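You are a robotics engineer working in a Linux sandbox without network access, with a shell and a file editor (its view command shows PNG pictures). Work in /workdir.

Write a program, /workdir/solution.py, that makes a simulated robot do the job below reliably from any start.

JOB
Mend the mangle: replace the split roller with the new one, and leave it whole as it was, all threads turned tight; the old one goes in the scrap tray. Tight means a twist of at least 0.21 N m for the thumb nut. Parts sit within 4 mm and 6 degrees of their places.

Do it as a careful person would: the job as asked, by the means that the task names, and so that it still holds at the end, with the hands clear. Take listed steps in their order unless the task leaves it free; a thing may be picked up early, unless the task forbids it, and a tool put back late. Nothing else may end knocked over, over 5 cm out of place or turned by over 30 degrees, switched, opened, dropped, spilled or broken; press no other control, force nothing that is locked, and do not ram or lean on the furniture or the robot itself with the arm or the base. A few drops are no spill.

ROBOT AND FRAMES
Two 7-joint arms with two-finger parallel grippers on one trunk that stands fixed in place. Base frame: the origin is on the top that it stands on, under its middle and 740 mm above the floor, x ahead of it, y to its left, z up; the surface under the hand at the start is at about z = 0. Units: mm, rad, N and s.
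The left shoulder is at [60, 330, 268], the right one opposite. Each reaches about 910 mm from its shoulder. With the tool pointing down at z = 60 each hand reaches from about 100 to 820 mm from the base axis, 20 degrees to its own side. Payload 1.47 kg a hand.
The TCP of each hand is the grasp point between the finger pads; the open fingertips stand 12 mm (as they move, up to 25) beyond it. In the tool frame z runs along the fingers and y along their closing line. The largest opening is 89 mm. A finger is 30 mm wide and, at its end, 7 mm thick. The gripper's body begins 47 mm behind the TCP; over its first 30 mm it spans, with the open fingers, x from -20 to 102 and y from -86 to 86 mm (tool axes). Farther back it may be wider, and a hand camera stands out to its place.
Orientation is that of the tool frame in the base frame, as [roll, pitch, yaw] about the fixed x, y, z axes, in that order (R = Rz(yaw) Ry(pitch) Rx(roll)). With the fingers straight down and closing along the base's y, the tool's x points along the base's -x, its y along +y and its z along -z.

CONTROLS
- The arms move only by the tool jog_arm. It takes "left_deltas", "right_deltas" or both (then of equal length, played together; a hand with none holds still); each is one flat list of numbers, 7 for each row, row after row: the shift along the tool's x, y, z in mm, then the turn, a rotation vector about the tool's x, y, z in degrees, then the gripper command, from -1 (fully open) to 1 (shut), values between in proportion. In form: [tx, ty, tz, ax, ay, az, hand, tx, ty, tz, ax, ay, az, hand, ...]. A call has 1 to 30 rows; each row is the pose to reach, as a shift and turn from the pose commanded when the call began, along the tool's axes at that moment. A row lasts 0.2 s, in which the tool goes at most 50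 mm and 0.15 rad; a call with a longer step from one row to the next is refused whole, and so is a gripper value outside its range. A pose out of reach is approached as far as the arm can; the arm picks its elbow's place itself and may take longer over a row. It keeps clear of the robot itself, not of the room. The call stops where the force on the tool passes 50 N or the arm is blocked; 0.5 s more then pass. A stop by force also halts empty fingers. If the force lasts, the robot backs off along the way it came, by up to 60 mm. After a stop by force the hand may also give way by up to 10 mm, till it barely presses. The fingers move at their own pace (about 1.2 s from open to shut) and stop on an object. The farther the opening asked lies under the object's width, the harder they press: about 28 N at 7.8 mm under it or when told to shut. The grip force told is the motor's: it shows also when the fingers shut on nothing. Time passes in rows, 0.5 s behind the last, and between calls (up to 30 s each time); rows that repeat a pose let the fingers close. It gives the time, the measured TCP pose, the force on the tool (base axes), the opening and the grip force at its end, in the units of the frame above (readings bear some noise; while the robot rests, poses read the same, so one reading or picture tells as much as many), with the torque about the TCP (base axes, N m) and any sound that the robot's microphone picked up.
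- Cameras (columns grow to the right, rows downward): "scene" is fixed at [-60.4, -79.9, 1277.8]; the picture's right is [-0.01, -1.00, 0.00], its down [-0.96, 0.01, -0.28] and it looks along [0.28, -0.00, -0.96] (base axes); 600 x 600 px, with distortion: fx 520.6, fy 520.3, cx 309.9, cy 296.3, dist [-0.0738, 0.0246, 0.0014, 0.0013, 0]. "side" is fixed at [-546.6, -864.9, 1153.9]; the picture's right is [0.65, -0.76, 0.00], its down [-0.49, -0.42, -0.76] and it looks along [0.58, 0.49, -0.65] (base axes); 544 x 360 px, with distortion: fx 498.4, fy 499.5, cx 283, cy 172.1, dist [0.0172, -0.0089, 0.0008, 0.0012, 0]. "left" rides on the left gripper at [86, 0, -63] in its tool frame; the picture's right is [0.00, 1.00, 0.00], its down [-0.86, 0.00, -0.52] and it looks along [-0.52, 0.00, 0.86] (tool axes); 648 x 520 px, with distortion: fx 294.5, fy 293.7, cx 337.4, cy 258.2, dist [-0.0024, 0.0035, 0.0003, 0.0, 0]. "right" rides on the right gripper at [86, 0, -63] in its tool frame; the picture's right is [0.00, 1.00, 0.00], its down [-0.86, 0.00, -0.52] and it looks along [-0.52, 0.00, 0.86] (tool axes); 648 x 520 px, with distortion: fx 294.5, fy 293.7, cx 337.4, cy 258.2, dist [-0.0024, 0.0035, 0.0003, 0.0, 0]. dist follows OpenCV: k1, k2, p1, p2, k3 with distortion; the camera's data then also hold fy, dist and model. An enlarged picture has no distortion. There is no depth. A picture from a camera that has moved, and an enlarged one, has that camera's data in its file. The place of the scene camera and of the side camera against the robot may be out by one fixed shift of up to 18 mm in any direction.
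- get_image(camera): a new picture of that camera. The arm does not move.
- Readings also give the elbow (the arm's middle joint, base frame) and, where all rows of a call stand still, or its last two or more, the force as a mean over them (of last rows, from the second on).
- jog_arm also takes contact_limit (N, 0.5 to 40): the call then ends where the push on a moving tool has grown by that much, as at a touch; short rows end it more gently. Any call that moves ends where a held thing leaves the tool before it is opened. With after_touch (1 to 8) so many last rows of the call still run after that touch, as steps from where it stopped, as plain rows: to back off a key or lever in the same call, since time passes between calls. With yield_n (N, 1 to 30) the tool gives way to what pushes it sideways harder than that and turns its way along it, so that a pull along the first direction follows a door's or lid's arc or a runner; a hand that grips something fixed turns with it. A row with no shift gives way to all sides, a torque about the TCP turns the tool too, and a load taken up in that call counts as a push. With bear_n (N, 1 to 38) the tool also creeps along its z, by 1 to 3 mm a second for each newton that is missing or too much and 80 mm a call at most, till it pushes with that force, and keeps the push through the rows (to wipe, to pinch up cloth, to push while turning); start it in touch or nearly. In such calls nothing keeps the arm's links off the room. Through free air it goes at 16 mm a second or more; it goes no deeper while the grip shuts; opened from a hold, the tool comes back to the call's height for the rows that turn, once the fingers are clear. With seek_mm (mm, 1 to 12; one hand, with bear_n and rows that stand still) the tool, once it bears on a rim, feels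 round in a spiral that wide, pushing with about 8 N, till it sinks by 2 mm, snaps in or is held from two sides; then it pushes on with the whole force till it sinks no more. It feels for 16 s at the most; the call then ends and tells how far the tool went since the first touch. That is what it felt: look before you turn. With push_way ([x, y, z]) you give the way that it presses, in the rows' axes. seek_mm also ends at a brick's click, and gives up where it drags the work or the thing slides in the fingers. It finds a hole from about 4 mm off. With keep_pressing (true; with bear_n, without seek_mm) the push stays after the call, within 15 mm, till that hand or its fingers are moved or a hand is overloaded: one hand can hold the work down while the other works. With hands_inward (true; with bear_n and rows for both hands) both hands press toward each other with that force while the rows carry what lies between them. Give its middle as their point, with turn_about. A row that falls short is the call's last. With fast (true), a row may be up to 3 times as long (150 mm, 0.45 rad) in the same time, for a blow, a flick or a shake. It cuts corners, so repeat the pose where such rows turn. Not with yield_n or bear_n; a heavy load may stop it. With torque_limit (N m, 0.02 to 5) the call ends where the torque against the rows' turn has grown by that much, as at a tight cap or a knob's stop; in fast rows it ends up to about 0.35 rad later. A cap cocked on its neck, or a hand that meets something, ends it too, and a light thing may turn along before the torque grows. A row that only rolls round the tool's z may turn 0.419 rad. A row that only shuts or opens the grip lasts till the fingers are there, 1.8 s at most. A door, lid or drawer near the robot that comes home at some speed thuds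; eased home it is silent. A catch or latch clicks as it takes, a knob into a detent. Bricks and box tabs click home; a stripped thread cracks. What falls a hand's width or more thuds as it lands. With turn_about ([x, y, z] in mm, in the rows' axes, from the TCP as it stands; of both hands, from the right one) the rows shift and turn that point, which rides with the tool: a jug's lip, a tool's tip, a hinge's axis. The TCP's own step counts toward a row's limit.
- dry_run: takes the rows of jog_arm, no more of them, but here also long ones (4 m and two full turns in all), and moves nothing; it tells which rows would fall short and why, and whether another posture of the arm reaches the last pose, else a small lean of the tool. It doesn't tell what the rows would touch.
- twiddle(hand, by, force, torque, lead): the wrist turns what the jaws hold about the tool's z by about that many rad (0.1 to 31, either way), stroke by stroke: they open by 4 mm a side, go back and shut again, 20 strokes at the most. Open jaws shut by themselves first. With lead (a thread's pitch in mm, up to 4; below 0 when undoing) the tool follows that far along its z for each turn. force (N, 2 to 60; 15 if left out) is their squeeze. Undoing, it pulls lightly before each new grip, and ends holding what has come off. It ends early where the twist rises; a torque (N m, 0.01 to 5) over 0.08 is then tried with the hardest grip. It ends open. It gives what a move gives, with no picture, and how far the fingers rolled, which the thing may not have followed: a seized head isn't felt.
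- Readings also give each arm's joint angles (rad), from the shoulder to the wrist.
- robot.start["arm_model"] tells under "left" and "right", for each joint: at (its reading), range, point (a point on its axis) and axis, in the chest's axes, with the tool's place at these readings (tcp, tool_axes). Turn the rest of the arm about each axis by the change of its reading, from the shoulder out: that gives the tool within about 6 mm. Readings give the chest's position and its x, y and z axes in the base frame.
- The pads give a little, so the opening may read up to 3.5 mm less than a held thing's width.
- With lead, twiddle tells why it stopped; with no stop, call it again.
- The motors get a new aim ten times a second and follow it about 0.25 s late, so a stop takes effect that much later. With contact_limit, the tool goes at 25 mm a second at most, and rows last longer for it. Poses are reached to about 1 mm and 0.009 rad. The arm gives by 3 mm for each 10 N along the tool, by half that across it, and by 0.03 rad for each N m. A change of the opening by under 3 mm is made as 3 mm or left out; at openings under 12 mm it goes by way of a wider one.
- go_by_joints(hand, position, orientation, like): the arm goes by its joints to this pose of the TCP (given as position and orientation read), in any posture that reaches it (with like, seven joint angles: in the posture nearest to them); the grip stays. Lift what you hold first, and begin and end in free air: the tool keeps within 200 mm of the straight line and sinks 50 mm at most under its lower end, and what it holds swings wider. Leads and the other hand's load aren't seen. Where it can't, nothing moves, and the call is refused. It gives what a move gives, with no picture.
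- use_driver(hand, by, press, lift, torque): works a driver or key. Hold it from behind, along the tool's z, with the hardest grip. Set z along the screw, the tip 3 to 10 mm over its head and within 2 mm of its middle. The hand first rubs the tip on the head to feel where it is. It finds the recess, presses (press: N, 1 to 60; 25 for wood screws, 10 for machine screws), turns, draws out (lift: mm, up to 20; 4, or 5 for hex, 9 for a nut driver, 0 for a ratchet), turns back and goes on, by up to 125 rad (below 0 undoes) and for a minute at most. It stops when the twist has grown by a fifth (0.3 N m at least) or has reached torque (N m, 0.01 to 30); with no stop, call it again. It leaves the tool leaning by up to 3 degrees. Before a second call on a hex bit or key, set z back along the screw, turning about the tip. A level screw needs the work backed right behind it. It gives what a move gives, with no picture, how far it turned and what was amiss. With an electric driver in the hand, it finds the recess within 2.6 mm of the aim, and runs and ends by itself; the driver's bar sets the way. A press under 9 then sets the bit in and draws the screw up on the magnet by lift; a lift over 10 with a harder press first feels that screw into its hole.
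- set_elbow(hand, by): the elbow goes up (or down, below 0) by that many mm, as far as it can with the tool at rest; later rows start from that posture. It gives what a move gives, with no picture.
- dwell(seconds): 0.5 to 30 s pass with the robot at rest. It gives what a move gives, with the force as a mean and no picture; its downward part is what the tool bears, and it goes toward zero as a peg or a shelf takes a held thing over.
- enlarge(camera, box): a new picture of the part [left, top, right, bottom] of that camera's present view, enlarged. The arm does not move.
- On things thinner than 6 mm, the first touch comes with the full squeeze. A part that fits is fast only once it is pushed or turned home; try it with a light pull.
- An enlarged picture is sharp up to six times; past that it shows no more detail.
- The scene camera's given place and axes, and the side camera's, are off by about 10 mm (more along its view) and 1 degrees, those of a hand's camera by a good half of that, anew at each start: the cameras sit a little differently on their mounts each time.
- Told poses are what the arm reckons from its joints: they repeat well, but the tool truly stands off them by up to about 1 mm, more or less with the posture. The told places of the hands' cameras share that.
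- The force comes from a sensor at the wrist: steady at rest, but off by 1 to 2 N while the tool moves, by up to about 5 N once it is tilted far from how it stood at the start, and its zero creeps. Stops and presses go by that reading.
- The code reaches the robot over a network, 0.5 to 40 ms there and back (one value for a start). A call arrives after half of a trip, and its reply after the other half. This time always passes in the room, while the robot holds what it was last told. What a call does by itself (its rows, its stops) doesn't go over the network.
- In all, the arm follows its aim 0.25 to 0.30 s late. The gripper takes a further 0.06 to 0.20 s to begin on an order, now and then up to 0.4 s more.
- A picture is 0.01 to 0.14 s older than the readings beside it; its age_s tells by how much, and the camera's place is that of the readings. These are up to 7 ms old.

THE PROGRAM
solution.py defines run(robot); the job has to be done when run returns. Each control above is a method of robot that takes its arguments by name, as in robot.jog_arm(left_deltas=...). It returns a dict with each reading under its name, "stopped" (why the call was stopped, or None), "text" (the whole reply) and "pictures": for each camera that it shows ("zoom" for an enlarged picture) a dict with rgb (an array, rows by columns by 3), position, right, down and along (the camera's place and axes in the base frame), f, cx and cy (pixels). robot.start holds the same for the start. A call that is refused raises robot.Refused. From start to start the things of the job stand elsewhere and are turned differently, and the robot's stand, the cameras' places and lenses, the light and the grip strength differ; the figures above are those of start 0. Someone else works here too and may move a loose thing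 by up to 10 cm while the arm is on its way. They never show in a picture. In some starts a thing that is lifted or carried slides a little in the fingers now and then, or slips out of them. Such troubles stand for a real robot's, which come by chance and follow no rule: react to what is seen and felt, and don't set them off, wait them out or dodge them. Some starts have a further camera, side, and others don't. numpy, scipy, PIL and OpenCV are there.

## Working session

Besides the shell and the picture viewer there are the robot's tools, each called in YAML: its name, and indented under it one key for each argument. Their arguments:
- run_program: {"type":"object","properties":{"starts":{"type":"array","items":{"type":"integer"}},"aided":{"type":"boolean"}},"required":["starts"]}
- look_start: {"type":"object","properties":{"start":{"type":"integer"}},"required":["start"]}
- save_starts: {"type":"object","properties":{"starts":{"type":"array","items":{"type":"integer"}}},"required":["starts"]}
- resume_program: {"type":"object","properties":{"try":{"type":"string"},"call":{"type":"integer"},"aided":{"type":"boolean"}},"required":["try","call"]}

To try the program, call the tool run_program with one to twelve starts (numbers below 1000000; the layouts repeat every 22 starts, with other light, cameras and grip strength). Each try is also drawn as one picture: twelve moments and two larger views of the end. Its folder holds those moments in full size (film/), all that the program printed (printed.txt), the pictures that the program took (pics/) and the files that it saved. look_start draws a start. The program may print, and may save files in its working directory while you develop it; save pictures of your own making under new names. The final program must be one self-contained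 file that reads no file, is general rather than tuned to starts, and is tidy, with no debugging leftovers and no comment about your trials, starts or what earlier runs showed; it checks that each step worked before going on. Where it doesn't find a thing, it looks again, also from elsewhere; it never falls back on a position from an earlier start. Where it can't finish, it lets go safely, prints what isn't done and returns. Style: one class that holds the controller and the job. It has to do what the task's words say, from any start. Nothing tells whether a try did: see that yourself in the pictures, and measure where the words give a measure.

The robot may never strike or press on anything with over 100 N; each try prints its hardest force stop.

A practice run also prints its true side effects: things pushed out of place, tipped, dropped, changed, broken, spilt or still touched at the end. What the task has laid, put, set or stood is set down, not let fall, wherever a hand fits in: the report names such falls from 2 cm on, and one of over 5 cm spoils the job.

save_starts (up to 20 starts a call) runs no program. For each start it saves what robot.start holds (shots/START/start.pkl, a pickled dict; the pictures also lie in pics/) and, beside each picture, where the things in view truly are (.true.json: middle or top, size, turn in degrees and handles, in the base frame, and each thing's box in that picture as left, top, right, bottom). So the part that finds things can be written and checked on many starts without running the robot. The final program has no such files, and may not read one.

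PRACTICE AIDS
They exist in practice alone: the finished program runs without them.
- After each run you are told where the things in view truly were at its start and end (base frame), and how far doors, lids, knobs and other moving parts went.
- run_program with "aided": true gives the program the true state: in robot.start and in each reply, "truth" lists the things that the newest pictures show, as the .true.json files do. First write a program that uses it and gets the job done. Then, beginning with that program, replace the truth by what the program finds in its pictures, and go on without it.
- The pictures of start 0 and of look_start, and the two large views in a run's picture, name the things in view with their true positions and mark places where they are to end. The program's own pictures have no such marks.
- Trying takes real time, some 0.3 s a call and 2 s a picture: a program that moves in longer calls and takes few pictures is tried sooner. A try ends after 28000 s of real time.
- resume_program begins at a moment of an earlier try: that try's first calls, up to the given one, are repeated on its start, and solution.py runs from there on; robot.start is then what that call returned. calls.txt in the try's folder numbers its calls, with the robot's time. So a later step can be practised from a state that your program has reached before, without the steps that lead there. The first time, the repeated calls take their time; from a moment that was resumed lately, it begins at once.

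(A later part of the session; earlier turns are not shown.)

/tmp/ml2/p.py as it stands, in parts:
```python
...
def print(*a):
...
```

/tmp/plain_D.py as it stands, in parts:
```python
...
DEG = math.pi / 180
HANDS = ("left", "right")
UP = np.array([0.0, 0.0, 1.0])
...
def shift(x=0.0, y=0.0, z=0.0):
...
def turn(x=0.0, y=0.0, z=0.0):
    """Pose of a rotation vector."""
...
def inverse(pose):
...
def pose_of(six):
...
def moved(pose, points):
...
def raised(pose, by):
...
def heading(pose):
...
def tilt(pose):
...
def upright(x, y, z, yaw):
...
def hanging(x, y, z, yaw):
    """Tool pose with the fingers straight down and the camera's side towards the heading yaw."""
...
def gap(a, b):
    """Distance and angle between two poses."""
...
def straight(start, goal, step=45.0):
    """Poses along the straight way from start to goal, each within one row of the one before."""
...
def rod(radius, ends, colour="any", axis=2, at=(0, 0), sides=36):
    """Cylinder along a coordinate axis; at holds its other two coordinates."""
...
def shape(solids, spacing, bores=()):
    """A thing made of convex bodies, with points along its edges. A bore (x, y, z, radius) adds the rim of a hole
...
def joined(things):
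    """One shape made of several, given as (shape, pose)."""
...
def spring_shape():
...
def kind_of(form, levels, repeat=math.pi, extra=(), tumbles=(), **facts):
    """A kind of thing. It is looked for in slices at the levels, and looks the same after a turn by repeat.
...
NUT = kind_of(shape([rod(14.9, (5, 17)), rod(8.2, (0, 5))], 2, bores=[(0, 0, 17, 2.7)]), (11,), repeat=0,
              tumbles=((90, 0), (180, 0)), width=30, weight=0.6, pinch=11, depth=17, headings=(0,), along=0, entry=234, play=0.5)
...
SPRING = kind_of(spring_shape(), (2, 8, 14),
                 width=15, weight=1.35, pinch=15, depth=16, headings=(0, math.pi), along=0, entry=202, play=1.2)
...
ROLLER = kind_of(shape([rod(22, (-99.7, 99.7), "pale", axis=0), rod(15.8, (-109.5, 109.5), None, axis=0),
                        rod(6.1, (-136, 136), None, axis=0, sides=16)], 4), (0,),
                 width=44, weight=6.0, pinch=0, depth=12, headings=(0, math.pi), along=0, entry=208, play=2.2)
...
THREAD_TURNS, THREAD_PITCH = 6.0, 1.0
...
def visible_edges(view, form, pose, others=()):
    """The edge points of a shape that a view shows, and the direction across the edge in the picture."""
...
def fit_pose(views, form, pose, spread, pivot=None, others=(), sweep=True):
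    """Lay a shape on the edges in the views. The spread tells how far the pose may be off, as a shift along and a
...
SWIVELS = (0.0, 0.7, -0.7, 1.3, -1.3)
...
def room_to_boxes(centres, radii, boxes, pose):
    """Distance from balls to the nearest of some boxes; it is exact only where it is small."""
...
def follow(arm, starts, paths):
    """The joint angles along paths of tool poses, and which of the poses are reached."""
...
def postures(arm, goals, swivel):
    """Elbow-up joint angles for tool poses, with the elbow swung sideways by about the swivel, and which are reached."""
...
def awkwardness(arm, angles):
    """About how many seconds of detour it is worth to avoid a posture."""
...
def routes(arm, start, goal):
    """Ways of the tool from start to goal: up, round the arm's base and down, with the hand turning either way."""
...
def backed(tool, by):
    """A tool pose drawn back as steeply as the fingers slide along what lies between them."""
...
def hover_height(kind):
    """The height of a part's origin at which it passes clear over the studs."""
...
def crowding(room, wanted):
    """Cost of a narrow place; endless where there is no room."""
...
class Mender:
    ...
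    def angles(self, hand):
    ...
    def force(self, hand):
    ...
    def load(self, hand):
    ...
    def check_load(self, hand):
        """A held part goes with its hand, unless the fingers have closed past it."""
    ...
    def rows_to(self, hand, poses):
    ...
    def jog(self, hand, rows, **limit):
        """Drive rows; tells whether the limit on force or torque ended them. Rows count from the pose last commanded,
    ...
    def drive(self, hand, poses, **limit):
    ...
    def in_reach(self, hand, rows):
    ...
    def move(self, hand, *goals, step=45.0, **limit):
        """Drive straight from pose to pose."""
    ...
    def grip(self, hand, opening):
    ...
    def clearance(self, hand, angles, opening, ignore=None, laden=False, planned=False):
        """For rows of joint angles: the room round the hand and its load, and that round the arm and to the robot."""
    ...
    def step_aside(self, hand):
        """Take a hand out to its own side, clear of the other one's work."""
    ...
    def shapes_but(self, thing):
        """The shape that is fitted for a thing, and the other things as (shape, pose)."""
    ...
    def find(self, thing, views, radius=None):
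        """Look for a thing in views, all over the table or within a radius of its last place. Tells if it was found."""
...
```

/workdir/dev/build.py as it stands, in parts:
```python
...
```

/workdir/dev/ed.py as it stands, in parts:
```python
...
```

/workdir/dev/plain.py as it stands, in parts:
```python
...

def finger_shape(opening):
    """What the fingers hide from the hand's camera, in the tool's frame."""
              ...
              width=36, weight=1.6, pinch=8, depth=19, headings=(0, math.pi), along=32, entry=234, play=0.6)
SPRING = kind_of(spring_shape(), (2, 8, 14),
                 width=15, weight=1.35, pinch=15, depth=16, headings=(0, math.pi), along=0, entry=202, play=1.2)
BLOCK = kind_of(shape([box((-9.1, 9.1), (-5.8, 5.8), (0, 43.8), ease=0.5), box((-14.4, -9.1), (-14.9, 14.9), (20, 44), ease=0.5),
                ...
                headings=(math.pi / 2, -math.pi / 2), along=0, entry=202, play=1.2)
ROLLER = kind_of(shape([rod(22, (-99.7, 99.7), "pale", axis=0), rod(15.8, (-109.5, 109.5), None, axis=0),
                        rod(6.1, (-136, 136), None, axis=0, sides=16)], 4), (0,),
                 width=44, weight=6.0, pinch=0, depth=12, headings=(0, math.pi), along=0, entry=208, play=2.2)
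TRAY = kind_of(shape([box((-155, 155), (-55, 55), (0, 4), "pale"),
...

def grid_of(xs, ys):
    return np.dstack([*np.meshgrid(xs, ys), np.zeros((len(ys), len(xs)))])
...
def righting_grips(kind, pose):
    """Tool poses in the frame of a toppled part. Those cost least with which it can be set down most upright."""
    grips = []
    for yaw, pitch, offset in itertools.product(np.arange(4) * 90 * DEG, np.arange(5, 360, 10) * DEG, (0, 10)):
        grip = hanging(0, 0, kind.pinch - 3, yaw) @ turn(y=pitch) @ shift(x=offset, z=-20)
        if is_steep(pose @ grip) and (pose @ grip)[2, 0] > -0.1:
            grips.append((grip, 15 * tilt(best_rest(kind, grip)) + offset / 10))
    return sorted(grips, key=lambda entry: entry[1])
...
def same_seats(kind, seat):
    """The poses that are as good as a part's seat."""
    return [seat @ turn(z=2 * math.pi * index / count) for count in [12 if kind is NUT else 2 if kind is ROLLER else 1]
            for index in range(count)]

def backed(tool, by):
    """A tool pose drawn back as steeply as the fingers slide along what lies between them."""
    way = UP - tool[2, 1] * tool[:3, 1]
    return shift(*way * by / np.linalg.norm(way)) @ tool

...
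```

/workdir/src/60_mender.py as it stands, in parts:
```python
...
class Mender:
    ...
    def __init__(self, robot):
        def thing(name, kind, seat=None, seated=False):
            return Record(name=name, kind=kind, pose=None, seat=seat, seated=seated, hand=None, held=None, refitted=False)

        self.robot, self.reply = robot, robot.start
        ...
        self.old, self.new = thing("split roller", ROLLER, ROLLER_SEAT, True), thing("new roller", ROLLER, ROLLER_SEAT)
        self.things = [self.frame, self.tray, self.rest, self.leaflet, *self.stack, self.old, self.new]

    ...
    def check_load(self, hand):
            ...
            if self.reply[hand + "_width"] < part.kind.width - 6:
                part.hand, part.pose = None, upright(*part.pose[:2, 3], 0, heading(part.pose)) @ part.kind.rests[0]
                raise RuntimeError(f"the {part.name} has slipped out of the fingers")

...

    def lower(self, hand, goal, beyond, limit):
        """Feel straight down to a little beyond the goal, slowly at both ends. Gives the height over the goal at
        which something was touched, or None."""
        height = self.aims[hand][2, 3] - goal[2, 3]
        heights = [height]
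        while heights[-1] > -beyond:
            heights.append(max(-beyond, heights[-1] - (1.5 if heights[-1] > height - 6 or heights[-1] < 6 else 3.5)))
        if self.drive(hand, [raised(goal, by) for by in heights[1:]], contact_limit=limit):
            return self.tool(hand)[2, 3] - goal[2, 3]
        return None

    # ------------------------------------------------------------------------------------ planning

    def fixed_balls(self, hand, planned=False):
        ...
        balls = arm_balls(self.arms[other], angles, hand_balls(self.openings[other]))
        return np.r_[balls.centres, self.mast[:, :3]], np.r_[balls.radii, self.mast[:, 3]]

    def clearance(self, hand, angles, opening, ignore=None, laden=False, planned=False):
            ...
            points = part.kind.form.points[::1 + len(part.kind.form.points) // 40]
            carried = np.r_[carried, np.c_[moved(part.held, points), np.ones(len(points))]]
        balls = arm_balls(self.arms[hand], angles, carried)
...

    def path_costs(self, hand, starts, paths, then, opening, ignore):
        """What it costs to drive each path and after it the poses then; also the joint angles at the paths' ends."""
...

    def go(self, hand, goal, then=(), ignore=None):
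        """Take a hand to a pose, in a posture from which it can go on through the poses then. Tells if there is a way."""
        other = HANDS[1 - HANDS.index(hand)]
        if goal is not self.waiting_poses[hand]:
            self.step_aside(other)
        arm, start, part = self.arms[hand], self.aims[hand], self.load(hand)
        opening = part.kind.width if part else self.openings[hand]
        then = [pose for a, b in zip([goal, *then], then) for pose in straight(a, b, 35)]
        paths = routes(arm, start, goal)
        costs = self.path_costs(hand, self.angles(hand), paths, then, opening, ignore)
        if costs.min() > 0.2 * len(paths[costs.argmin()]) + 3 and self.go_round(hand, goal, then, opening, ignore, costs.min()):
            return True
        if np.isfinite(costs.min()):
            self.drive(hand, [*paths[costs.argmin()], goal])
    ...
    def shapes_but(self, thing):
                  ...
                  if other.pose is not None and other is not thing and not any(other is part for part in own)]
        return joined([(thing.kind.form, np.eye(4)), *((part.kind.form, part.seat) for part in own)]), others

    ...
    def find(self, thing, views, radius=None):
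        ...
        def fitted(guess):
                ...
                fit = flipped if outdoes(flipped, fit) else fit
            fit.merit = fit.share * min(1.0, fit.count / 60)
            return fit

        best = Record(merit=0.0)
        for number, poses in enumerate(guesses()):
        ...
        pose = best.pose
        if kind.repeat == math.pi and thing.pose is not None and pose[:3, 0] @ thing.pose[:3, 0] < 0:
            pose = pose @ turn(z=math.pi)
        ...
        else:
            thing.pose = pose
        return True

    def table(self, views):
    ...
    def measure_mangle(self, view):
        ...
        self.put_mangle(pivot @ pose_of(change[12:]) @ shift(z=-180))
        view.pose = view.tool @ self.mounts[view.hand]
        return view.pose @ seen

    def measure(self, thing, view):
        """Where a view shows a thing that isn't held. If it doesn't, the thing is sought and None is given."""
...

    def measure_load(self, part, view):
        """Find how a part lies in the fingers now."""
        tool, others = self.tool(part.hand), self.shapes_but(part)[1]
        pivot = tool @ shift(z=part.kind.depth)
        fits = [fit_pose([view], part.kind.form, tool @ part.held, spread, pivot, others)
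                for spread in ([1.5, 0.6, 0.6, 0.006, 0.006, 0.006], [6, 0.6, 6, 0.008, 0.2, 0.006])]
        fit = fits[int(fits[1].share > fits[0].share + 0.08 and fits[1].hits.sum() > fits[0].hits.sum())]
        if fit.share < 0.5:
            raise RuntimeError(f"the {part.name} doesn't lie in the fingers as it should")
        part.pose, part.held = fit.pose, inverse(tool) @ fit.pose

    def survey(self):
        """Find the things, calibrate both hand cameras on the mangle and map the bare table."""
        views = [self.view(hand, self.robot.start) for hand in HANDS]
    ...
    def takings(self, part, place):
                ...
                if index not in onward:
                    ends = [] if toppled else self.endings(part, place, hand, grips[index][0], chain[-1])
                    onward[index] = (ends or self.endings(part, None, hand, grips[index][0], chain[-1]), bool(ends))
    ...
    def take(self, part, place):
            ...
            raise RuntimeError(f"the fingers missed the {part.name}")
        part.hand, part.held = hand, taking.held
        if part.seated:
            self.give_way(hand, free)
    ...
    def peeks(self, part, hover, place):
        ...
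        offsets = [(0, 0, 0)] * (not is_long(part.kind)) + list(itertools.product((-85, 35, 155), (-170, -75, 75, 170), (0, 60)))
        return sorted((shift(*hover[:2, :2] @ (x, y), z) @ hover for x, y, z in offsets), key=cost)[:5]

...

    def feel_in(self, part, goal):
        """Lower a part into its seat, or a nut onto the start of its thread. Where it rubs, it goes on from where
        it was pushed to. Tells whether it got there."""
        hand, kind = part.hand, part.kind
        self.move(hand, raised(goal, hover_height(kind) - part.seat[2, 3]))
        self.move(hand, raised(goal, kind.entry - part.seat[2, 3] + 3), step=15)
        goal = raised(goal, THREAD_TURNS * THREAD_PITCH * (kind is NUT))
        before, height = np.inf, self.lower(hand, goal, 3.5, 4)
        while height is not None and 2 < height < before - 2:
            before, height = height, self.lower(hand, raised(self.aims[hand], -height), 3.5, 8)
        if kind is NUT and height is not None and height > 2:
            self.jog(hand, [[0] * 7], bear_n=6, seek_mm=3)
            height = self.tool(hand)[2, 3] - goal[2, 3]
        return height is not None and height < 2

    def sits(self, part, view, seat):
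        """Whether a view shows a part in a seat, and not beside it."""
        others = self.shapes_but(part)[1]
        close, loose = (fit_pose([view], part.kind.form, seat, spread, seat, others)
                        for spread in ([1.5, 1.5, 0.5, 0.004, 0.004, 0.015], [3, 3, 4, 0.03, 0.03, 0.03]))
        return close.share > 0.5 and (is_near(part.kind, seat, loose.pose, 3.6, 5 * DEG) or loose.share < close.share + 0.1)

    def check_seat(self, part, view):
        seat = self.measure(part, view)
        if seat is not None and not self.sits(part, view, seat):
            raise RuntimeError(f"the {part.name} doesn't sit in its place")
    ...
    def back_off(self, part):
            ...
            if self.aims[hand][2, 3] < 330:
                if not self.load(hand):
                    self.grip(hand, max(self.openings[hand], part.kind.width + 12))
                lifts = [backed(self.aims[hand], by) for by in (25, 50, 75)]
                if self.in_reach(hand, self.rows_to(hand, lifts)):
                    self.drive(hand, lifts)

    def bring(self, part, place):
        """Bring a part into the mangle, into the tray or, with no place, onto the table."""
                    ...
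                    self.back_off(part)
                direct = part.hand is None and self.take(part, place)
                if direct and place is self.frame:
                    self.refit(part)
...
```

View /workdir/pics/m.png

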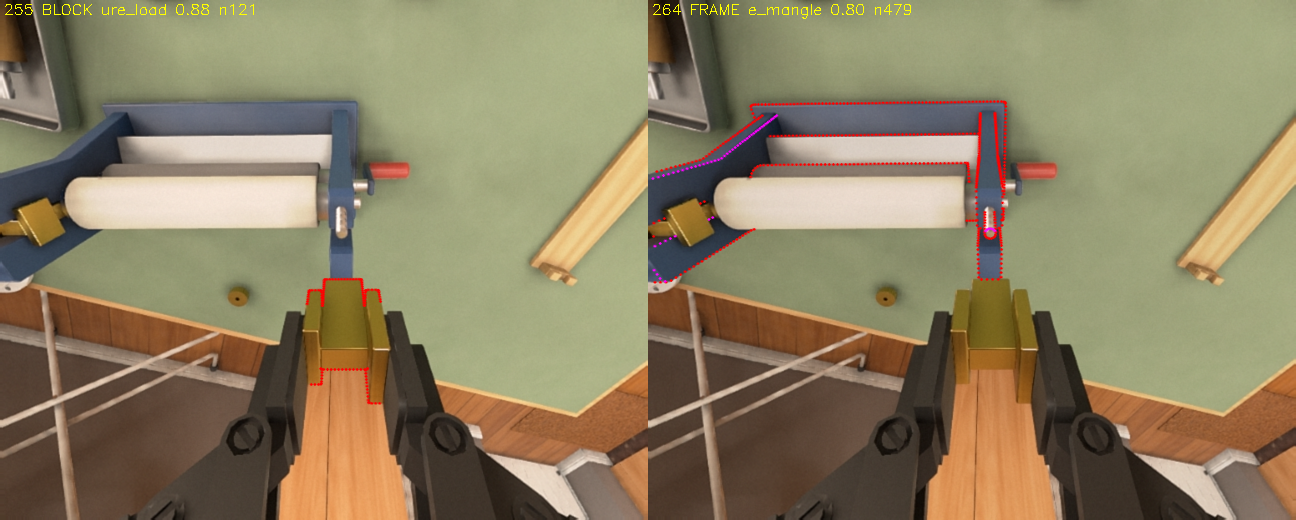

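```bash
cd /workdir; python3 dev/rec.py 017_start6 1.0 3 366:X 368:X 371:X 358:X 392:SPRING 380:X
```

```text
(no output)
```

View /workdir/pics/m.png

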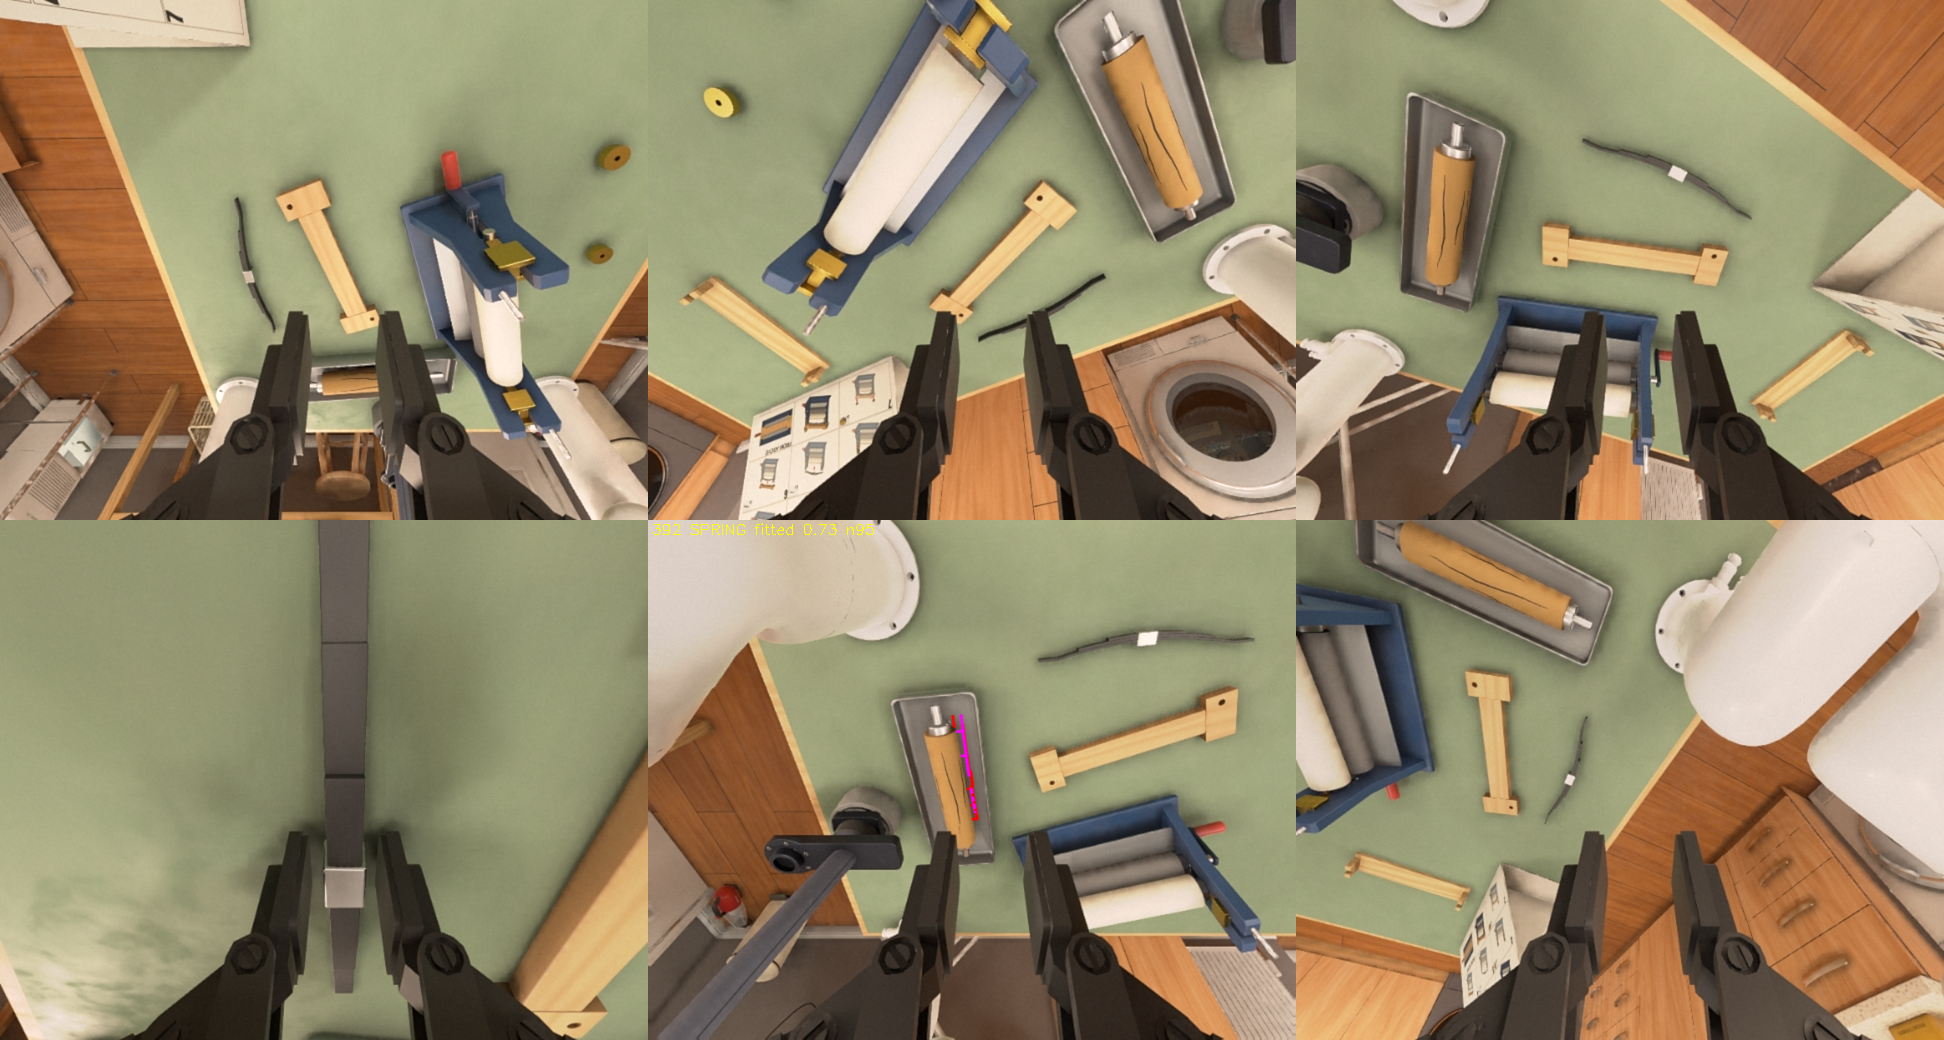

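```bash
cd /workdir; cp -r src /tmp/src_bak3; cat dev/t5.py dev/t7.py; python3 - <<'E'
import sys; sys.path.insert(0,'/workdir/dev')
from util import start
s=start(0); print(s['arm_model']['left']['range'])
E
grep -h "dry_\|SHORT" runs/*/log.txt | grep SHORT | cut -c1-420 | sort | uniq | tail -12; W=250 dev/lg.sh 017_start7 8 14
```

```text
import sys,time; sys.path.insert(0,'/workdir/dev')
import rec, pickle, plain as P
from rec import *
def mender_at(r,n):
    st={**r.replies[0],'pictures':{h:loadpic(f'{r.dir}/pics/000_{h}.png') for h in HANDS}}
    m=P.Mender(Record(start=st)); d=pickle.loads(r.states[n])
    m.bare=np.unpackbits(d.pop('bare'))[:m.bare.size].reshape(m.bare.shape)>0
    for t,s in zip(m.things,d.pop('things')): t.__dict__.update(s)
    m.__dict__.update(d); m.reply=reading(r,n); return m
def view_at(r,m,c):
    h=r.replies[c-r.first]['kw']['camera']; m.reply=reading(r,c); return m.view(h,{'pictures':{h:loadpic(r.files[c,h])}})
def brief(pose): return "(%.1f %.1f %.1f | %.1f %.1f %.1f)"%(*pose[:3,3],*Rotation.from_matrix(pose[:3,:3]).as_euler("xyz",degrees=True))
def verbose():
    f=P.fit_pose
    def g(*a,**k):
        fit=f(*a,**k); print('     fit',brief(fit.pose),'%.2f'%fit.share,fit.count); return fit
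    P.fit_pose=g
if __name__=='__main__':
    import warnings; warnings.simplefilter('ignore')
    r=load('014'); verbose()
    for c in (169,177,179,181,184):
        m=mender_at(r,176); v=view_at(r,m,c); t=time.time(); b=m.things[9]
        print(c,m.find(b,[v],150),brief(b.pose),'%.1f s'%(time.time()-t))
import sys; sys.path.insert(0,'/workdir/dev')
from t5 import *
import warnings; warnings.simplefilter('ignore')
def od(fit,rival):
    apart = np.linalg.norm(fit.places[:, None] - rival.places, axis=2) > 2.5
    own, other = fit.hits[apart.all(1)], rival.hits[apart.all(0)]
    print('    flipped %d/%d (%.2f) vs %d/%d (%.2f)'%(own.sum(),len(own),fit.share,other.sum(),len(other),rival.share), brief(rival.pose))
    return own.sum() / (len(own) + 4) > other.sum() / (len(other) + 4) + 0.05
P.outdoes=od
for name,cs in (('016',((177,9),(183,9),(188,9),(192,9),(202,9),(206,9),(216,9),(220,9),(263,8),(267,8))),('014',((169,9),))):
  r=load(name)
  for c,k in cs:
    m=mender_at(r,c-1); v=view_at(r,m,c); t=time.time(); b=m.things[k]; before=brief(b.pose)
    print(c,m.find(b,[v],150),before,'->',brief(b.pose),'%.1f s'%(time.time()-t))
[[-3.05433, 3.05433], [-2.02458, 2.05949], [-3.05433, 3.05433], [-0.05236, 3.15905], [-3.05433, 3.05433], [-1.65806, 3.10669], [-3.05433, 3.05433]]
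407 t0 L dry_ back_off>in_reach 3 rows SHORT left hand would fall short: row 1, 2, 3 (row 1: the arm would meet the robot's body; short by 25.0 mm and 0.0 rad; another posture of the arm reaches the last pose)
412 t0 L dry_ back_off>in_reach 3 rows SHORT left hand would fall short: row 1, 2, 3 (row 1: the arm would meet the robot's body; short by 6.0 mm and 0.0 rad; another posture of the arm reaches the last pose)
8 t19 cpu1.0 L look_at>go 10r -> [204.5,-31.7,369.3] (0.0 0.1 59.9) F[0.1,0.0,0.0] T[0.01,0.03,0.0] w88.8 
 fit measure_mangle FRAME [9] (161.5 -97.4 -5.2 | 0.3 0.3 105.4) moved [ 7.08 0.15 -5.17] [0.28 0.3 0.02] share 0.86 n 892
 mangle (163.0 -95.3 -0.1 | 0.0 0.0 105.3) seen (162.9 -95.5 -0.2 | 0.0 0.1 105.4) mount [-0.87 3.62 -4.79] [0.21 0.08 0.07]
10 t23 L look_at>go 17r -> [205.1,-167.6,369.5] (0.0 0.0 -60.3) F[0.2,-0.3,0.0] T[0.05,0.04,0.0] w88.8 
 fit measure_mangle FRAME [11] (173.0 -94.0 -0.0 | 0.2 0.1 105.1) moved [ -1.4 -10.01 0.02] [ 0.22 0.05 -0.2 ] share 0.86 n 889
 mangle (168.7 -97.5 -0.1 | 0.0 -0.0 105.4) seen (168.4 -97.6 0.0 | 0.1 0.0 105.3) mount [ 4.97 2.7 -5.33] [ 0.19 0.12 -0.16]
12 t26 L look_at>go 17r -> [131.9,-130.9,400.1] (0.0 -0.1 -128.9) F[-0.1,-0.2,0.2] T[0.03,-0.01,0.0] w88.8 
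##### Stopped: the left arm fell short of its way. Not done: take off the first thumb nut,take off the second thumb nut,take off the top bar,take off the leaf spring,take off the first bearing block,take off the second bearing block,scrap the split r
13 t33 L step_aside>go 30r -> [251.4,579.8,452.2] (-0.2 0.0 100.0) F[0.3,0.0,0.1] T[0.0,0.05,0.0] w88.8 
##### cpu 2 t 32.7
```

```bash
cd /workdir; cat > /tmp/a.py <<'E'
import sys; sys.path.insert(0,'/workdir/dev')
from t5 import *
r=load('017_start7')
x=r.replies[12]; print(x['text']); print({k:v for k,v in x.items() if k not in('text','kw','truth')})
print(np.array(x['kw']['left_deltas']).reshape(-1,7))
m=mender_at(r,11); arm=m.arms['left']
rows=np.array(x['kw']['left_deltas']).reshape(-1,7); path=[m.aims['left']@pose_of(np.r_[q[:3],q[3:6]*DEG]) for q in rows]
ang,ok=P.follow(arm,m.angles('left'),[path])
h,a=m.clearance('left',ang,88)
for p,q,hh,aa in zip(path,ang[0],h[0],a[0]): print(brief(p),q,'%.0f %.0f'%(hh,aa))
E
python3 /tmp/a.py | cut -c1-400
```

```text
t: 26.1
left_position: [131.9, -130.9, 400.1]
left_orientation: [-3.141, -0.002, -2.249]
left_force: [-0.1, -0.2, 0.2]
left_ft_torque: [0.03, -0.01, 0.0]
left_width: 88.8
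left_finger_force: 0.0
left_joint angles: [0.241, -0.026, 1.154, 1.559, 0.026, 1.593, -0.855]
left_elbow: [62.1, 280.1, 561.0]
left hand out of reach, approached as far as the arm can: row 10 (row 10: the arm would meet the other arm; short by 8.0 mm and 0.122 rad)
right_position: [250.1, -579.9, 449.7]
right_orientation: [3.14, 0.004, -1.744]
right_force: [0.0, 0.0, 0.4]
right_ft_torque: [-0.01, 0.0, 0.0]
right_width: 88.8
right_finger_force: 0.0
right_joint angles: [-0.737, -0.461, -0.122, 1.831, -0.054, 1.772, 0.888]
right_elbow: [-5.9, -277.8, 554.0]
left joints allow a turn about the tool's z of: [0.0, -4.538]
chest position: [-0.1, -0.1, 268.0]
chest axes: [[1.0, 0.0, 0.0], [0.0, 1.0, 0.0], [0.0, 0.0, 1.0]]
{'stopped': None, 't': 26.1, 'left_position': [131.9, -130.9, 400.1], 'left_orientation': [-3.141, -0.002, -2.249], 'left_force': [-0.1, -0.2, 0.2], 'left_ft_torque': [0.03, -0.01, 0.0], 'left_width': 88.8, 'left_finger_force': 0.0, 'left_joint angles': [0.241, -0.026, 1.154, 1.559, 0.026, 1.593, -0.855], 'left_elbow': [62.1, 280.1, 561.0], 'left hand out of reach, approached as far as the arm can
[[  -6.95    5.45   -6.05   -0.      0.      7.2    -1.  ]
 [ -13.95   10.72  -12.11   -0.      0.     14.39   -1.  ]
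 [ -21.     15.84  -18.16   -0.      0.     21.59   -1.  ]
 [ -28.1    20.79  -24.21   -0.      0.     28.78   -1.  ]
 [ -35.24   25.57  -30.26   -0.      0.     35.98   -1.  ]
 [ -43.22   30.69  -30.26   -0.      0.     43.98   -1.  ]
 [ -51.26   35.6   -30.27   -0.      0.     51.97   -1.  ]
 [ -59.33   40.31  -30.27   -0.      0.01   59.97   -1.  ]
 [ -67.44   44.81  -30.27   -0.      0.01   67.96   -1.  ]
 [ -75.59   49.1   -30.27   -0.      0.01   75.96   -1.  ]
 [ -83.77   53.19  -30.27   -0.      0.01   83.95   -1.  ]
 [ -91.15   56.69  -24.27   -0.      0.01   91.15   -1.  ]
 [ -98.54   60.02  -18.27   -0.      0.01   98.35   -1.  ]
 [-105.95   63.19  -12.27   -0.      0.01  105.54   -1.  ]
 [-113.38   66.19   -6.27   -0.      0.01  112.74   -1.  ]
 [-120.8    69.03   -0.27   -0.      0.01  119.93   -1.  ]
 [-120.8    69.03   -0.27   -0.      0.01  119.93   -1.  ]]
(196.8 -164.4 375.8 | -180.0 -0.0 -67.3) [ 0.43  0.24  1.04  1.44 -0.21  1.57  0.27] 129 22
(188.8 -161.0 381.8 | -180.0 -0.0 -74.5) [ 0.41  0.23  1.06  1.44 -0.2   1.59  0.16] 135 25
(180.8 -157.4 387.9 | -180.0 -0.0 -81.7) [ 0.39  0.21  1.09  1.45 -0.18  1.6   0.04] 142 29
(173.0 -153.8 393.9 | -180.0 -0.0 -88.9) [ 0.37  0.19  1.11  1.45 -0.17  1.61 -0.09] 148 30
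(165.3 -149.9 400.0 | -180.0 -0.0 -96.0) [ 0.34  0.17  1.14  1.45 -0.15  1.62 -0.21] 154 33
(156.8 -145.6 400.0 | -180.0 -0.0 -104.0) [ 0.31  0.13  1.16  1.48 -0.12  1.61 -0.35] 154 39
(148.6 -141.1 400.0 | -180.0 -0.0 -112.0) [ 0.27  0.09  1.19  1.5  -0.08  1.6  -0.51] 154 29
(140.5 -136.4 400.0 | -180.0 -0.0 -120.0) [ 0.23  0.04  1.2   1.53 -0.04  1.6  -0.67] 154 24
(132.5 -131.6 400.0 | -180.0 -0.0 -128.0) [ 0.2  -0.02  1.2   1.55  0.02  1.59 -0.83] 154 25
(124.7 -126.7 400.0 | -180.0 -0.0 -136.0) [ 0.19 -0.08  1.18  1.58  0.07  1.59 -1.  ] 154 30
(117.1 -121.7 400.0 | -180.0 -0.0 -144.0) [ 0.21 -0.13  1.14  1.6   0.12  1.6  -1.17] 154 36
(110.4 -117.0 394.0 | -180.0 -0.0 -151.2) [ 0.23 -0.18  1.1   1.64  0.16  1.58 -1.31] 148 30
(103.8 -112.3 388.0 | -180.0 -0.0 -158.4) [ 0.27 -0.22  1.05  1.68  0.19  1.57 -1.45] 142 26
(97.4 -107.4 382.0 | -180.0 -0.0 -165.6) [ 0.31 -0.25  1.01  1.72  0.22  1.55 -1.59] 136 24
(91.1 -102.5 376.0 | -180.0 -0.0 -172.8) [ 0.35 -0.28  0.98  1.76  0.23  1.54 -1.72] 130 17
(84.9 -97.5 370.0 | 180.0 0.0 180.0) [ 0.39 -0.31  0.94  1.8   0.25  1.53 -1.85] 124 14
(84.9 -97.5 370.0 | 180.0 0.0 180.0) [ 0.39 -0.31  0.94  1.8   0.25  1.53 -1.85] 124 14
```

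```bash
cd /workdir; cat > /tmp/e.py <<'E'
import sys; sys.path.insert(0,'/workdir/dev')
from ed import *
# things
sub('T','''def finger_shape(opening):''','''def roller_shape(colour):
    return shape([rod(22, (-99.7, 99.7), colour, axis=0), rod(15.8, (-109.5, 109.5), None, axis=0),
                  rod(6.1, (-136, 136), None, axis=0, sides=16)], 4)


def finger_shape(opening):''')
sub('T','''ROLLER = kind_of(shape([rod(22, (-99.7, 99.7), "pale", axis=0), rod(15.8, (-109.5, 109.5), None, axis=0),
                        rod(6.1, (-136, 136), None, axis=0, sides=16)], 4), (0,),
''','''ROLLER = kind_of(roller_shape("pale"), (0,),
''')
sub('T','''SPRING = kind_of(spring_shape(), (2, 8, 14),
''','''SPRING = kind_of(spring_shape(), (2, 8, 14), tumbles=((90, 0),),
''')
# grips
sub('G','''    """Tool poses in the frame of a toppled part. Those cost least with which it can be set down most upright."""
''','''    """Tool poses in the frame of a toppled part. Those cost least with which it can be set down most upright.
    The spring can't be: it is taken by the clip's top and bottom, and goes into the mangle from a level hand."""
    if kind is SPRING:
        return [(shift(z=kind.pinch) @ turn(x=-math.pi / 2) @ hanging(0, 0, 0, yaw) @ turn(y=pitch) @ shift(z=-19.5 - 14 * abs(pitch)),
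                 6 * abs(pitch)) for pitch, yaw in itertools.product(np.array([0, 15, -15, 30]) * DEG, kind.headings)]
''')
sub('G','''    return [seat @ turn(z=2 * math.pi * index / count) for count in [12 if kind is NUT else 2 if kind is ROLLER else 1]
            for index in range(count)]''','''    return [seat @ turn(z=angle) for angle in np.arange(0, 6.2, kind.repeat or 30 * DEG)]''')
sub('G','''    way = UP - tool[2, 1] * tool[:3, 1]
''','''    way = UP - tool[2, 1] * tool[:3, 1] - tool[2, 1] ** 2 * tool[:3, 2]
''')
# vision
sub('S','''def grid_of(xs, ys):''','''def share_beside_table(views, form, pose, others):
    """The share of a shape's outline that has the bare table beside it in the views."""
    flags = [False]
    for view in views:
        edges = visible_edges(view, form, pose, others)
        pixels = edges.pixels + np.multiply.outer((-3, 3), edges.across)
        columns, rows = np.rint(pixels[:, edges.outline]).astype(int).T
        flags += list(view.colours["table"][rows, columns].any(1))
    return np.mean(flags)


def grid_of(xs, ys):''')
# mender
sub('M','''            return Record(name=name, kind=kind, pose=None, seat=seat, seated=seated, hand=None, held=None, refitted=False)
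''','''            return Record(name=name, kind=kind, form=kind.form, pose=None, seat=seat, seated=seated, refitted=False,
                          lost=False, hand=None, gripped=None, held=None)
''')
sub('M','''        self.things = [self.frame,''','''        self.old.form = roller_shape("wood")
        self.things = [self.frame,''')
sub('M','''                part.hand, part.pose = None, upright(*part.pose[:2, 3], 0, heading(part.pose)) @ part.kind.rests[0]
''','''                part.hand, part.lost = None, True
                part.pose = upright(*part.pose[:2, 3], 0, heading(part.pose)) @ part.kind.rests[0]
''')
method('lower','''
    def lower(self, hand, goal, beyond, limit):
        """Feel straight down to a little beyond the goal, slowly at both ends. Gives the height over the goal at
        which something was touched, or None."""
        height = self.aims[hand][2, 3] - goal[2, 3]
        heights = [height]
        while heights[-1] > -beyond:
            heights.append(max(-beyond, heights[-1] - (1.5 if heights[-1] > height - 6 or heights[-1] < 6 else 3.5)))
        stopped = self.drive(hand, [raised(goal, by) for by in heights[1:]], contact_limit=limit)
        height = self.tool(hand)[2, 3] - goal[2, 3]
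        return height if stopped or height > 2 - beyond else None
''')
sub('M','''        return np.r_[balls.centres, self.mast[:, :3]], np.r_[balls.radii, self.mast[:, 3]]''','''        return np.r_[balls.centres, self.mast[:, :3]], np.r_[balls.radii + 12, self.mast[:, 3]]''')
sub('M','''np.c_[moved(part.held, points), np.ones(len(points))]]''','''np.c_[moved(part.held, points), np.full(len(points), 5)]]''')
method('path_costs','''
    def path_costs(self, hand, starts, paths, legs, ignore):
        """What it costs to drive each path and then the legs, of which the first has to lead through free air."""
        arm, part = self.arms[hand], self.load(hand)
        opening = part.kind.width if part else self.openings[hand]
        angles, reached = follow(arm, starts, paths)
        costs = np.where(reached.all(1), 0.2 * np.array([len(path) for path in paths]), np.inf)
        going = np.flatnonzero(reached.all(1))
        if len(going):
            at_hand, at_arm = self.clearance(hand, angles[going], opening, laden=True)
            now_hand, now_arm = self.clearance(hand, self.angles(hand)[None], opening, laden=True)
            costs[going] += crowding(at_hand.min(1) - min(6, now_hand[0] - 3), 20)
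            costs[going] += crowding(at_arm.min(1) - min(0, now_arm[0] - 3), 25)
            costs[going] += awkwardness(arm, angles[going]).max(1) / 2 + awkwardness(arm, angles[going, -1])
        going = np.flatnonzero(np.isfinite(costs))
        if len(going) and len(legs):
            later, reached = follow(arm, angles[going, -1], [sum(legs, [])] * len(going))
            at_hand, at_arm = self.clearance(hand, later, opening, ignore, laden=True)
            cost = crowding(at_hand[:, :len(legs[0])].min(1) - 6, 8) + crowding(at_arm.min(1), 25)
            costs[going] += np.where(reached.all(1), cost + awkwardness(arm, later).max(1), np.inf)
        return costs

    def way_to(self, hand, goal, legs=(), ignore=None):
        """The cheapest path to a pose that the robot, too, finds in reach, with its cost; endless if there is none."""
        paths = routes(self.arms[hand], self.aims[hand], goal)
        costs = self.path_costs(hand, self.angles(hand), paths, legs, ignore)
        for index in np.argsort(costs)[:np.isfinite(costs).sum()]:
            path = paths[index]
            if self.in_reach(hand, self.rows_to(hand, path[::-1 - len(path) // 24][::-1] + [leg[-1] for leg in legs])):
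                return path, costs[index]
        return [], np.inf
''')
method('go','''
    def go(self, hand, goal, then=(), ignore=None):
        """Take a hand to a pose, in a posture from which it can go on through the poses then. Tells if there is a way."""
        if goal is not self.waiting_poses[hand]:
            self.step_aside(HANDS[1 - HANDS.index(hand)])
        legs = [straight(a, b, 30) for a, b in zip([goal, *then], then)]
        path, cost = self.way_to(hand, goal, legs, ignore)
        if cost > 0.2 * len(path) + 3 and self.change_posture(hand, goal, legs, ignore, cost):
            path, cost = self.way_to(hand, goal, legs, ignore)
        if path:
            self.drive(hand, [*path, goal])
        return bool(path)
''')
method('go_round','''
    def change_posture(self, hand, goal, legs, ignore, to_beat):
        """Go by the joints, high over the table, to a posture from which a goal costs less. Tells if that was done."""
        arm, part = self.arms[hand], self.load(hand)

        def over(pose):
            offset = pose[:2, 3] - arm.shoulder[:2]
            offset *= np.clip(np.linalg.norm(offset), 220, 520) / np.linalg.norm(offset)
            return shift(*arm.shoulder[:2] + offset, max(440 if part else 370, pose[2, 3])) @ shift(*-pose[:3, 3]) @ pose

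        likes = np.array([postures(arm, [over(goal)], swivel)[0][0] for swivel in SWIVELS])
        costs = np.min([self.path_costs(hand, likes, [[over(goal), *down]] * len(likes), legs, ignore)
                        for down in sorted(routes(arm, over(goal), goal), key=len)[:4]], axis=0) + 4
        up = self.way_to(hand, over(self.aims[hand]))[0] if costs.min() < to_beat else []
        if not up:
            return False
        swings = np.linspace(follow(arm, self.angles(hand), [up])[0][0, -1], likes, 16)
        at_hand, at_arm = self.clearance(hand, swings, self.openings[hand], laden=True)
        costs += crowding(at_hand.min(0) - 20, 30) + crowding(at_arm.min(0), 25) + 0.2 * len(up)
        if not costs.min() < to_beat:
            return False
        self.drive(hand, up)
        try:
            self.reply = self.robot.go_by_joints(
                hand=hand, position=over(goal)[:3, 3].tolist(), like=likes[costs.argmin()].tolist(),
                orientation=Rotation.from_matrix(goal[:3, :3]).as_euler("xyz").tolist())
        except self.robot.Refused as refusal:
            print(f"The {hand} arm keeps its posture: {refusal}")
        self.aims[hand] = self.tool(hand)
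        self.check_load(hand)
        return True
''')
sub('M','''        return joined([(thing.kind.form, np.eye(4)),''','''        return joined([(thing.form, np.eye(4)),''')
sub('M','''            fit.merit = fit.share * min(1.0, fit.count / 60)
''','''            fit.merit = fit.share * min(1.0, fit.count / 60)
            if thing in self.stack and gap(fit.pose, thing.pose)[0] > 20:
                fit.merit *= 0.6 + 0.4 * share_beside_table(chosen, form, fit.pose, others)
''')
sub('M','''        if kind.repeat == math.pi and thing.pose is not None and pose[:3, 0] @ thing.pose[:3, 0] < 0:''','''        if kind.repeat == math.pi and tilt(pose) < 0.5 and thing.pose is not None and pose[:3, 0] @ thing.pose[:3, 0] < 0:''')
sub('M','''        else:
            thing.pose = pose
        return True''','''        else:
            thing.pose, thing.lost = pose, False
        return True''')
sub('M','''        view.pose = view.tool @ self.mounts[view.hand]
        return view.pose @ seen
''','''        view.pose = view.tool @ self.mounts[view.hand]
        seen = view.pose @ seen @ shift(z=180)
        return upright(*seen[:3, 3], heading(seen)) @ shift(z=-180)
''')
method('measure_load','''
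    def measure_load(self, part, view):
        """Find how a part lies in the fingers now: about as it was gripped, unless it has clearly slid."""
        tool, others = self.tool(part.hand), self.shapes_but(part)[1]
        close, loose = (fit_pose([view], part.form, tool @ part.gripped, spread, tool @ shift(z=part.kind.depth), others)
                        for spread in ([1.5, 0.6, 0.6, 0.006, 0.004, 0.006], [6, 0.6, 6, 0.008, 0.2, 0.006]))
        fit = loose if loose.share > close.share + 0.08 and loose.hits.sum() > close.hits.sum() else close
        if fit.share < 0.5:
            raise RuntimeError(f"the {part.name} doesn't lie in the fingers as it should")
        part.pose, part.held = fit.pose, inverse(tool) @ fit.pose
        if fit is loose:
            part.gripped = part.held
''')
sub('M','''        part.hand, part.held = hand, taking.held
''','''        part.hand, part.gripped, part.held = hand, taking.held, taking.held
''')
sub('M','''                    ends = [] if toppled else self.endings''','''                    ends = [] if toppled and kind is not SPRING else self.endings''')
sub('M','''        return sorted((shift(*hover[:2, :2] @ (x, y), z) @ hover for x, y, z in offsets), key=cost)[:5]''',
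'''        return sorted((shift(*moved(turn(z=heading(hover)), offset)) @ hover for offset in offsets), key=cost)[:8]''')
method('feel_in','''
    def feel_in(self, part, goal):
        """Lower a part into its seat, or a nut onto the start of its thread. Where it rubs or catches on the way, it
        goes on from a little beside. Tells whether it got there."""
        hand, kind = part.hand, part.kind
        entry = kind.entry - part.seat[2, 3]
        self.move(hand, raised(goal, hover_height(kind) - part.seat[2, 3]))
        self.move(hand, raised(goal, entry + 3), step=15)
        goal, free = raised(goal, THREAD_TURNS * THREAD_PITCH * (kind is NUT)), self.force(hand)
        before, height, nudges = np.inf, self.lower(hand, goal, 3.5, 4), [(0.6, 0), (-0.6, 0), (0, 0.6), (0, -0.6)]
        while height is not None and height > 2 and kind is not NUT:
            aside = np.clip(0.2 * (self.force(hand) - free), -0.7, 0.7) * (1, 1, 0)
            if height > before - 2:
                if height > entry - 5 or not nudges:
                    break
                aside += self.frame.pose[:3, :2] @ nudges.pop(0)
            tool = self.tool(hand)
            goal = upright(*tool[:2, 3] + aside[:2], goal[2, 3], heading(tool @ inverse(goal))) @ shift(*-goal[:3, 3]) @ goal
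            self.move(hand, raised(goal, height + 1))
            before, height = height, self.lower(hand, goal, 4.5, 8)
        if kind is NUT and height is not None and height > 2:
            self.jog(hand, [[0] * 7], bear_n=6, seek_mm=3)
            height = self.tool(hand)[2, 3] - goal[2, 3]
        return height is not None and height < 2
''')
sub('M','''                if not self.load(hand):
                    self.grip(hand, max(self.openings[hand], part.kind.width + 12))
                lifts = [backed(self.aims[hand], by) for by in (25, 50, 75)]
''','''                if not self.load(hand):
                    self.grip(hand, max(self.openings[hand], part.kind.width + 12))
                lifts = [(raised if self.load(hand) else backed)(self.aims[hand], by) for by in (25, 50, 75)]
''')
sub('M','''                direct = part.hand is None and self.take(part, place)
''','''                if part.lost:
                    self.seek(part, [])
                    if place is None and self.lies_free(part):
                        return
                direct = part.hand is None and self.take(part, place)
''')
sub('M','''    def bring(self, part, place):''','''    def lies_free(self, part):
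        """Whether a part lies where it is in the way of no other thing."""
        points = moved(part.pose, part.form.corners)
        return all(room_to_boxes(points, np.zeros(len(points)), thing.kind.boxes, thing.pose).min() > 25
                   for thing in self.things if thing is not part and thing.pose is not None)

    def bring(self, part, place):''')
E
python3 /tmp/e.py && python3 dev/build.py && cat > dev/t8.py <<'E'
import sys; sys.path.insert(0,'/workdir/dev')
from t5 import *
import warnings; warnings.simplefilter('ignore')
r=load('017_start6'); verbose(); ims=[]
for c in (366,368,371,380,392):
    m=mender_at(r,365); v=view_at(r,m,c); t=time.time(); b=m.things[7]
    print(c,m.find(b,[v],260),brief(b.pose),'%.1f s'%(time.time()-t))
    e=P.visible_edges(v,b.form,b.pose); s=4
    im=cv2.resize(v.rgb,None,fx=s,fy=s,interpolation=cv2.INTER_CUBIC)
    for q,o in zip(e.pixels,e.outline): cv2.circle(im,tuple(int(v) for v in np.rint(((q+0.5)*s-0.5)*16)),16,(255,0,0) if o else (255,0,255),-1,cv2.LINE_AA,4)
    a=np.maximum((e.pixels.min(0)-15)*s,0).astype(int); bb=((e.pixels.max(0)+15)*s).astype(int); ims.append(im[a[1]:bb[1],a[0]:bb[0]].copy())
sheet(ims,3)
E
python3 dev/t8.py
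```

```text
     fit (414.9 120.8 -0.0 | 0.0 -0.0 20.6) 0.54 155
     fit (391.5 262.3 0.0 | -0.0 0.0 6.6) 0.46 254
     fit (456.4 266.8 -0.0 | 0.0 -0.0 -0.6) 0.45 255
     fit (345.8 257.8 -0.0 | -0.0 -0.0 9.2) 0.40 233
     fit (392.2 252.0 7.5 | 90.0 0.0 -174.9) 0.84 252
     fit (442.5 253.6 7.5 | 90.0 0.0 178.4) 0.40 254
     fit (333.0 239.4 7.5 | 90.0 -0.0 -161.0) 0.53 187
366 True (392.2 252.0 7.5 | 90.0 0.0 -174.9) 0.4 s
     fit (419.3 123.0 0.0 | 0.0 0.0 19.8) 0.54 147
     fit (185.7 93.7 -0.0 | -0.0 0.0 90.7) 0.43 160
     fit (186.3 42.2 -0.0 | 0.0 0.0 95.3) 0.56 170
     fit (390.9 259.5 0.0 | -0.0 -0.0 4.8) 0.61 195
     fit (391.2 251.6 7.5 | 90.0 -0.0 -175.0) 0.73 187
     fit (201.4 33.4 7.5 | 90.0 -0.0 -83.4) 0.39 117
     fit (200.0 90.2 7.5 | 90.0 -0.0 -82.0) 0.33 139
368 True (391.2 251.6 7.5 | 90.0 -0.0 -175.0) 0.5 s
     fit (410.4 122.2 -0.0 | -0.0 0.0 23.4) 0.41 90
     fit (189.3 73.8 -0.0 | 0.0 -0.0 100.5) 0.47 131
     fit (191.5 13.5 -0.0 | -0.0 -0.0 97.7) 0.49 108
     fit (181.8 126.0 -0.0 | -0.0 -0.0 98.1) 0.27 128
     fit (390.9 253.5 7.5 | 90.0 -0.0 -175.0) 0.87 256
     fit (202.8 69.5 7.5 | 90.0 -0.0 -84.5) 0.45 148
     fit (204.3 17.1 7.5 | 90.0 0.0 -86.2) 0.55 130
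371 True (390.9 253.5 7.5 | 90.0 -0.0 -175.0) 0.4 s
     fit (420.3 126.9 0.0 | -0.0 0.0 26.4) 0.64 88
     fit (195.9 72.7 -0.0 | -0.0 0.0 95.5) 0.51 147
     fit (201.4 12.8 -0.0 | -0.0 -0.0 95.3) 0.59 150
     fit (190.0 132.7 -0.0 | -0.0 0.0 95.7) 0.35 197
     fit (388.1 251.1 7.5 | 90.0 -0.0 -175.3) 0.89 246
     fit (204.3 119.6 7.5 | 90.0 -0.0 -84.1) 0.12 118
     fit (211.2 35.6 7.5 | 90.0 -0.0 -82.1) 0.31 83
380 True (388.1 251.1 7.5 | 90.0 -0.0 -175.3) 0.4 s
     fit (413.1 120.3 0.0 | -0.0 0.0 23.1) 0.31 88
     fit (165.4 78.0 -0.0 | 0.0 -0.0 95.5) 0.60 99
     fit (174.6 13.0 -0.0 | -0.0 -0.0 98.1) 0.54 108
     fit (182.0 -39.2 -0.0 | 0.0 -0.0 106.3) 0.37 142
     fit (391.7 251.4 7.5 | 90.0 -0.0 -175.2) 0.64 254
     fit (172.9 67.1 7.5 | 90.0 0.0 -80.5) 0.32 53
     fit (158.2 17.2 7.5 | 90.0 -0.0 84.9) 0.46 78
392 True (391.7 251.4 7.5 | 90.0 -0.0 -175.2) 0.4 s
```

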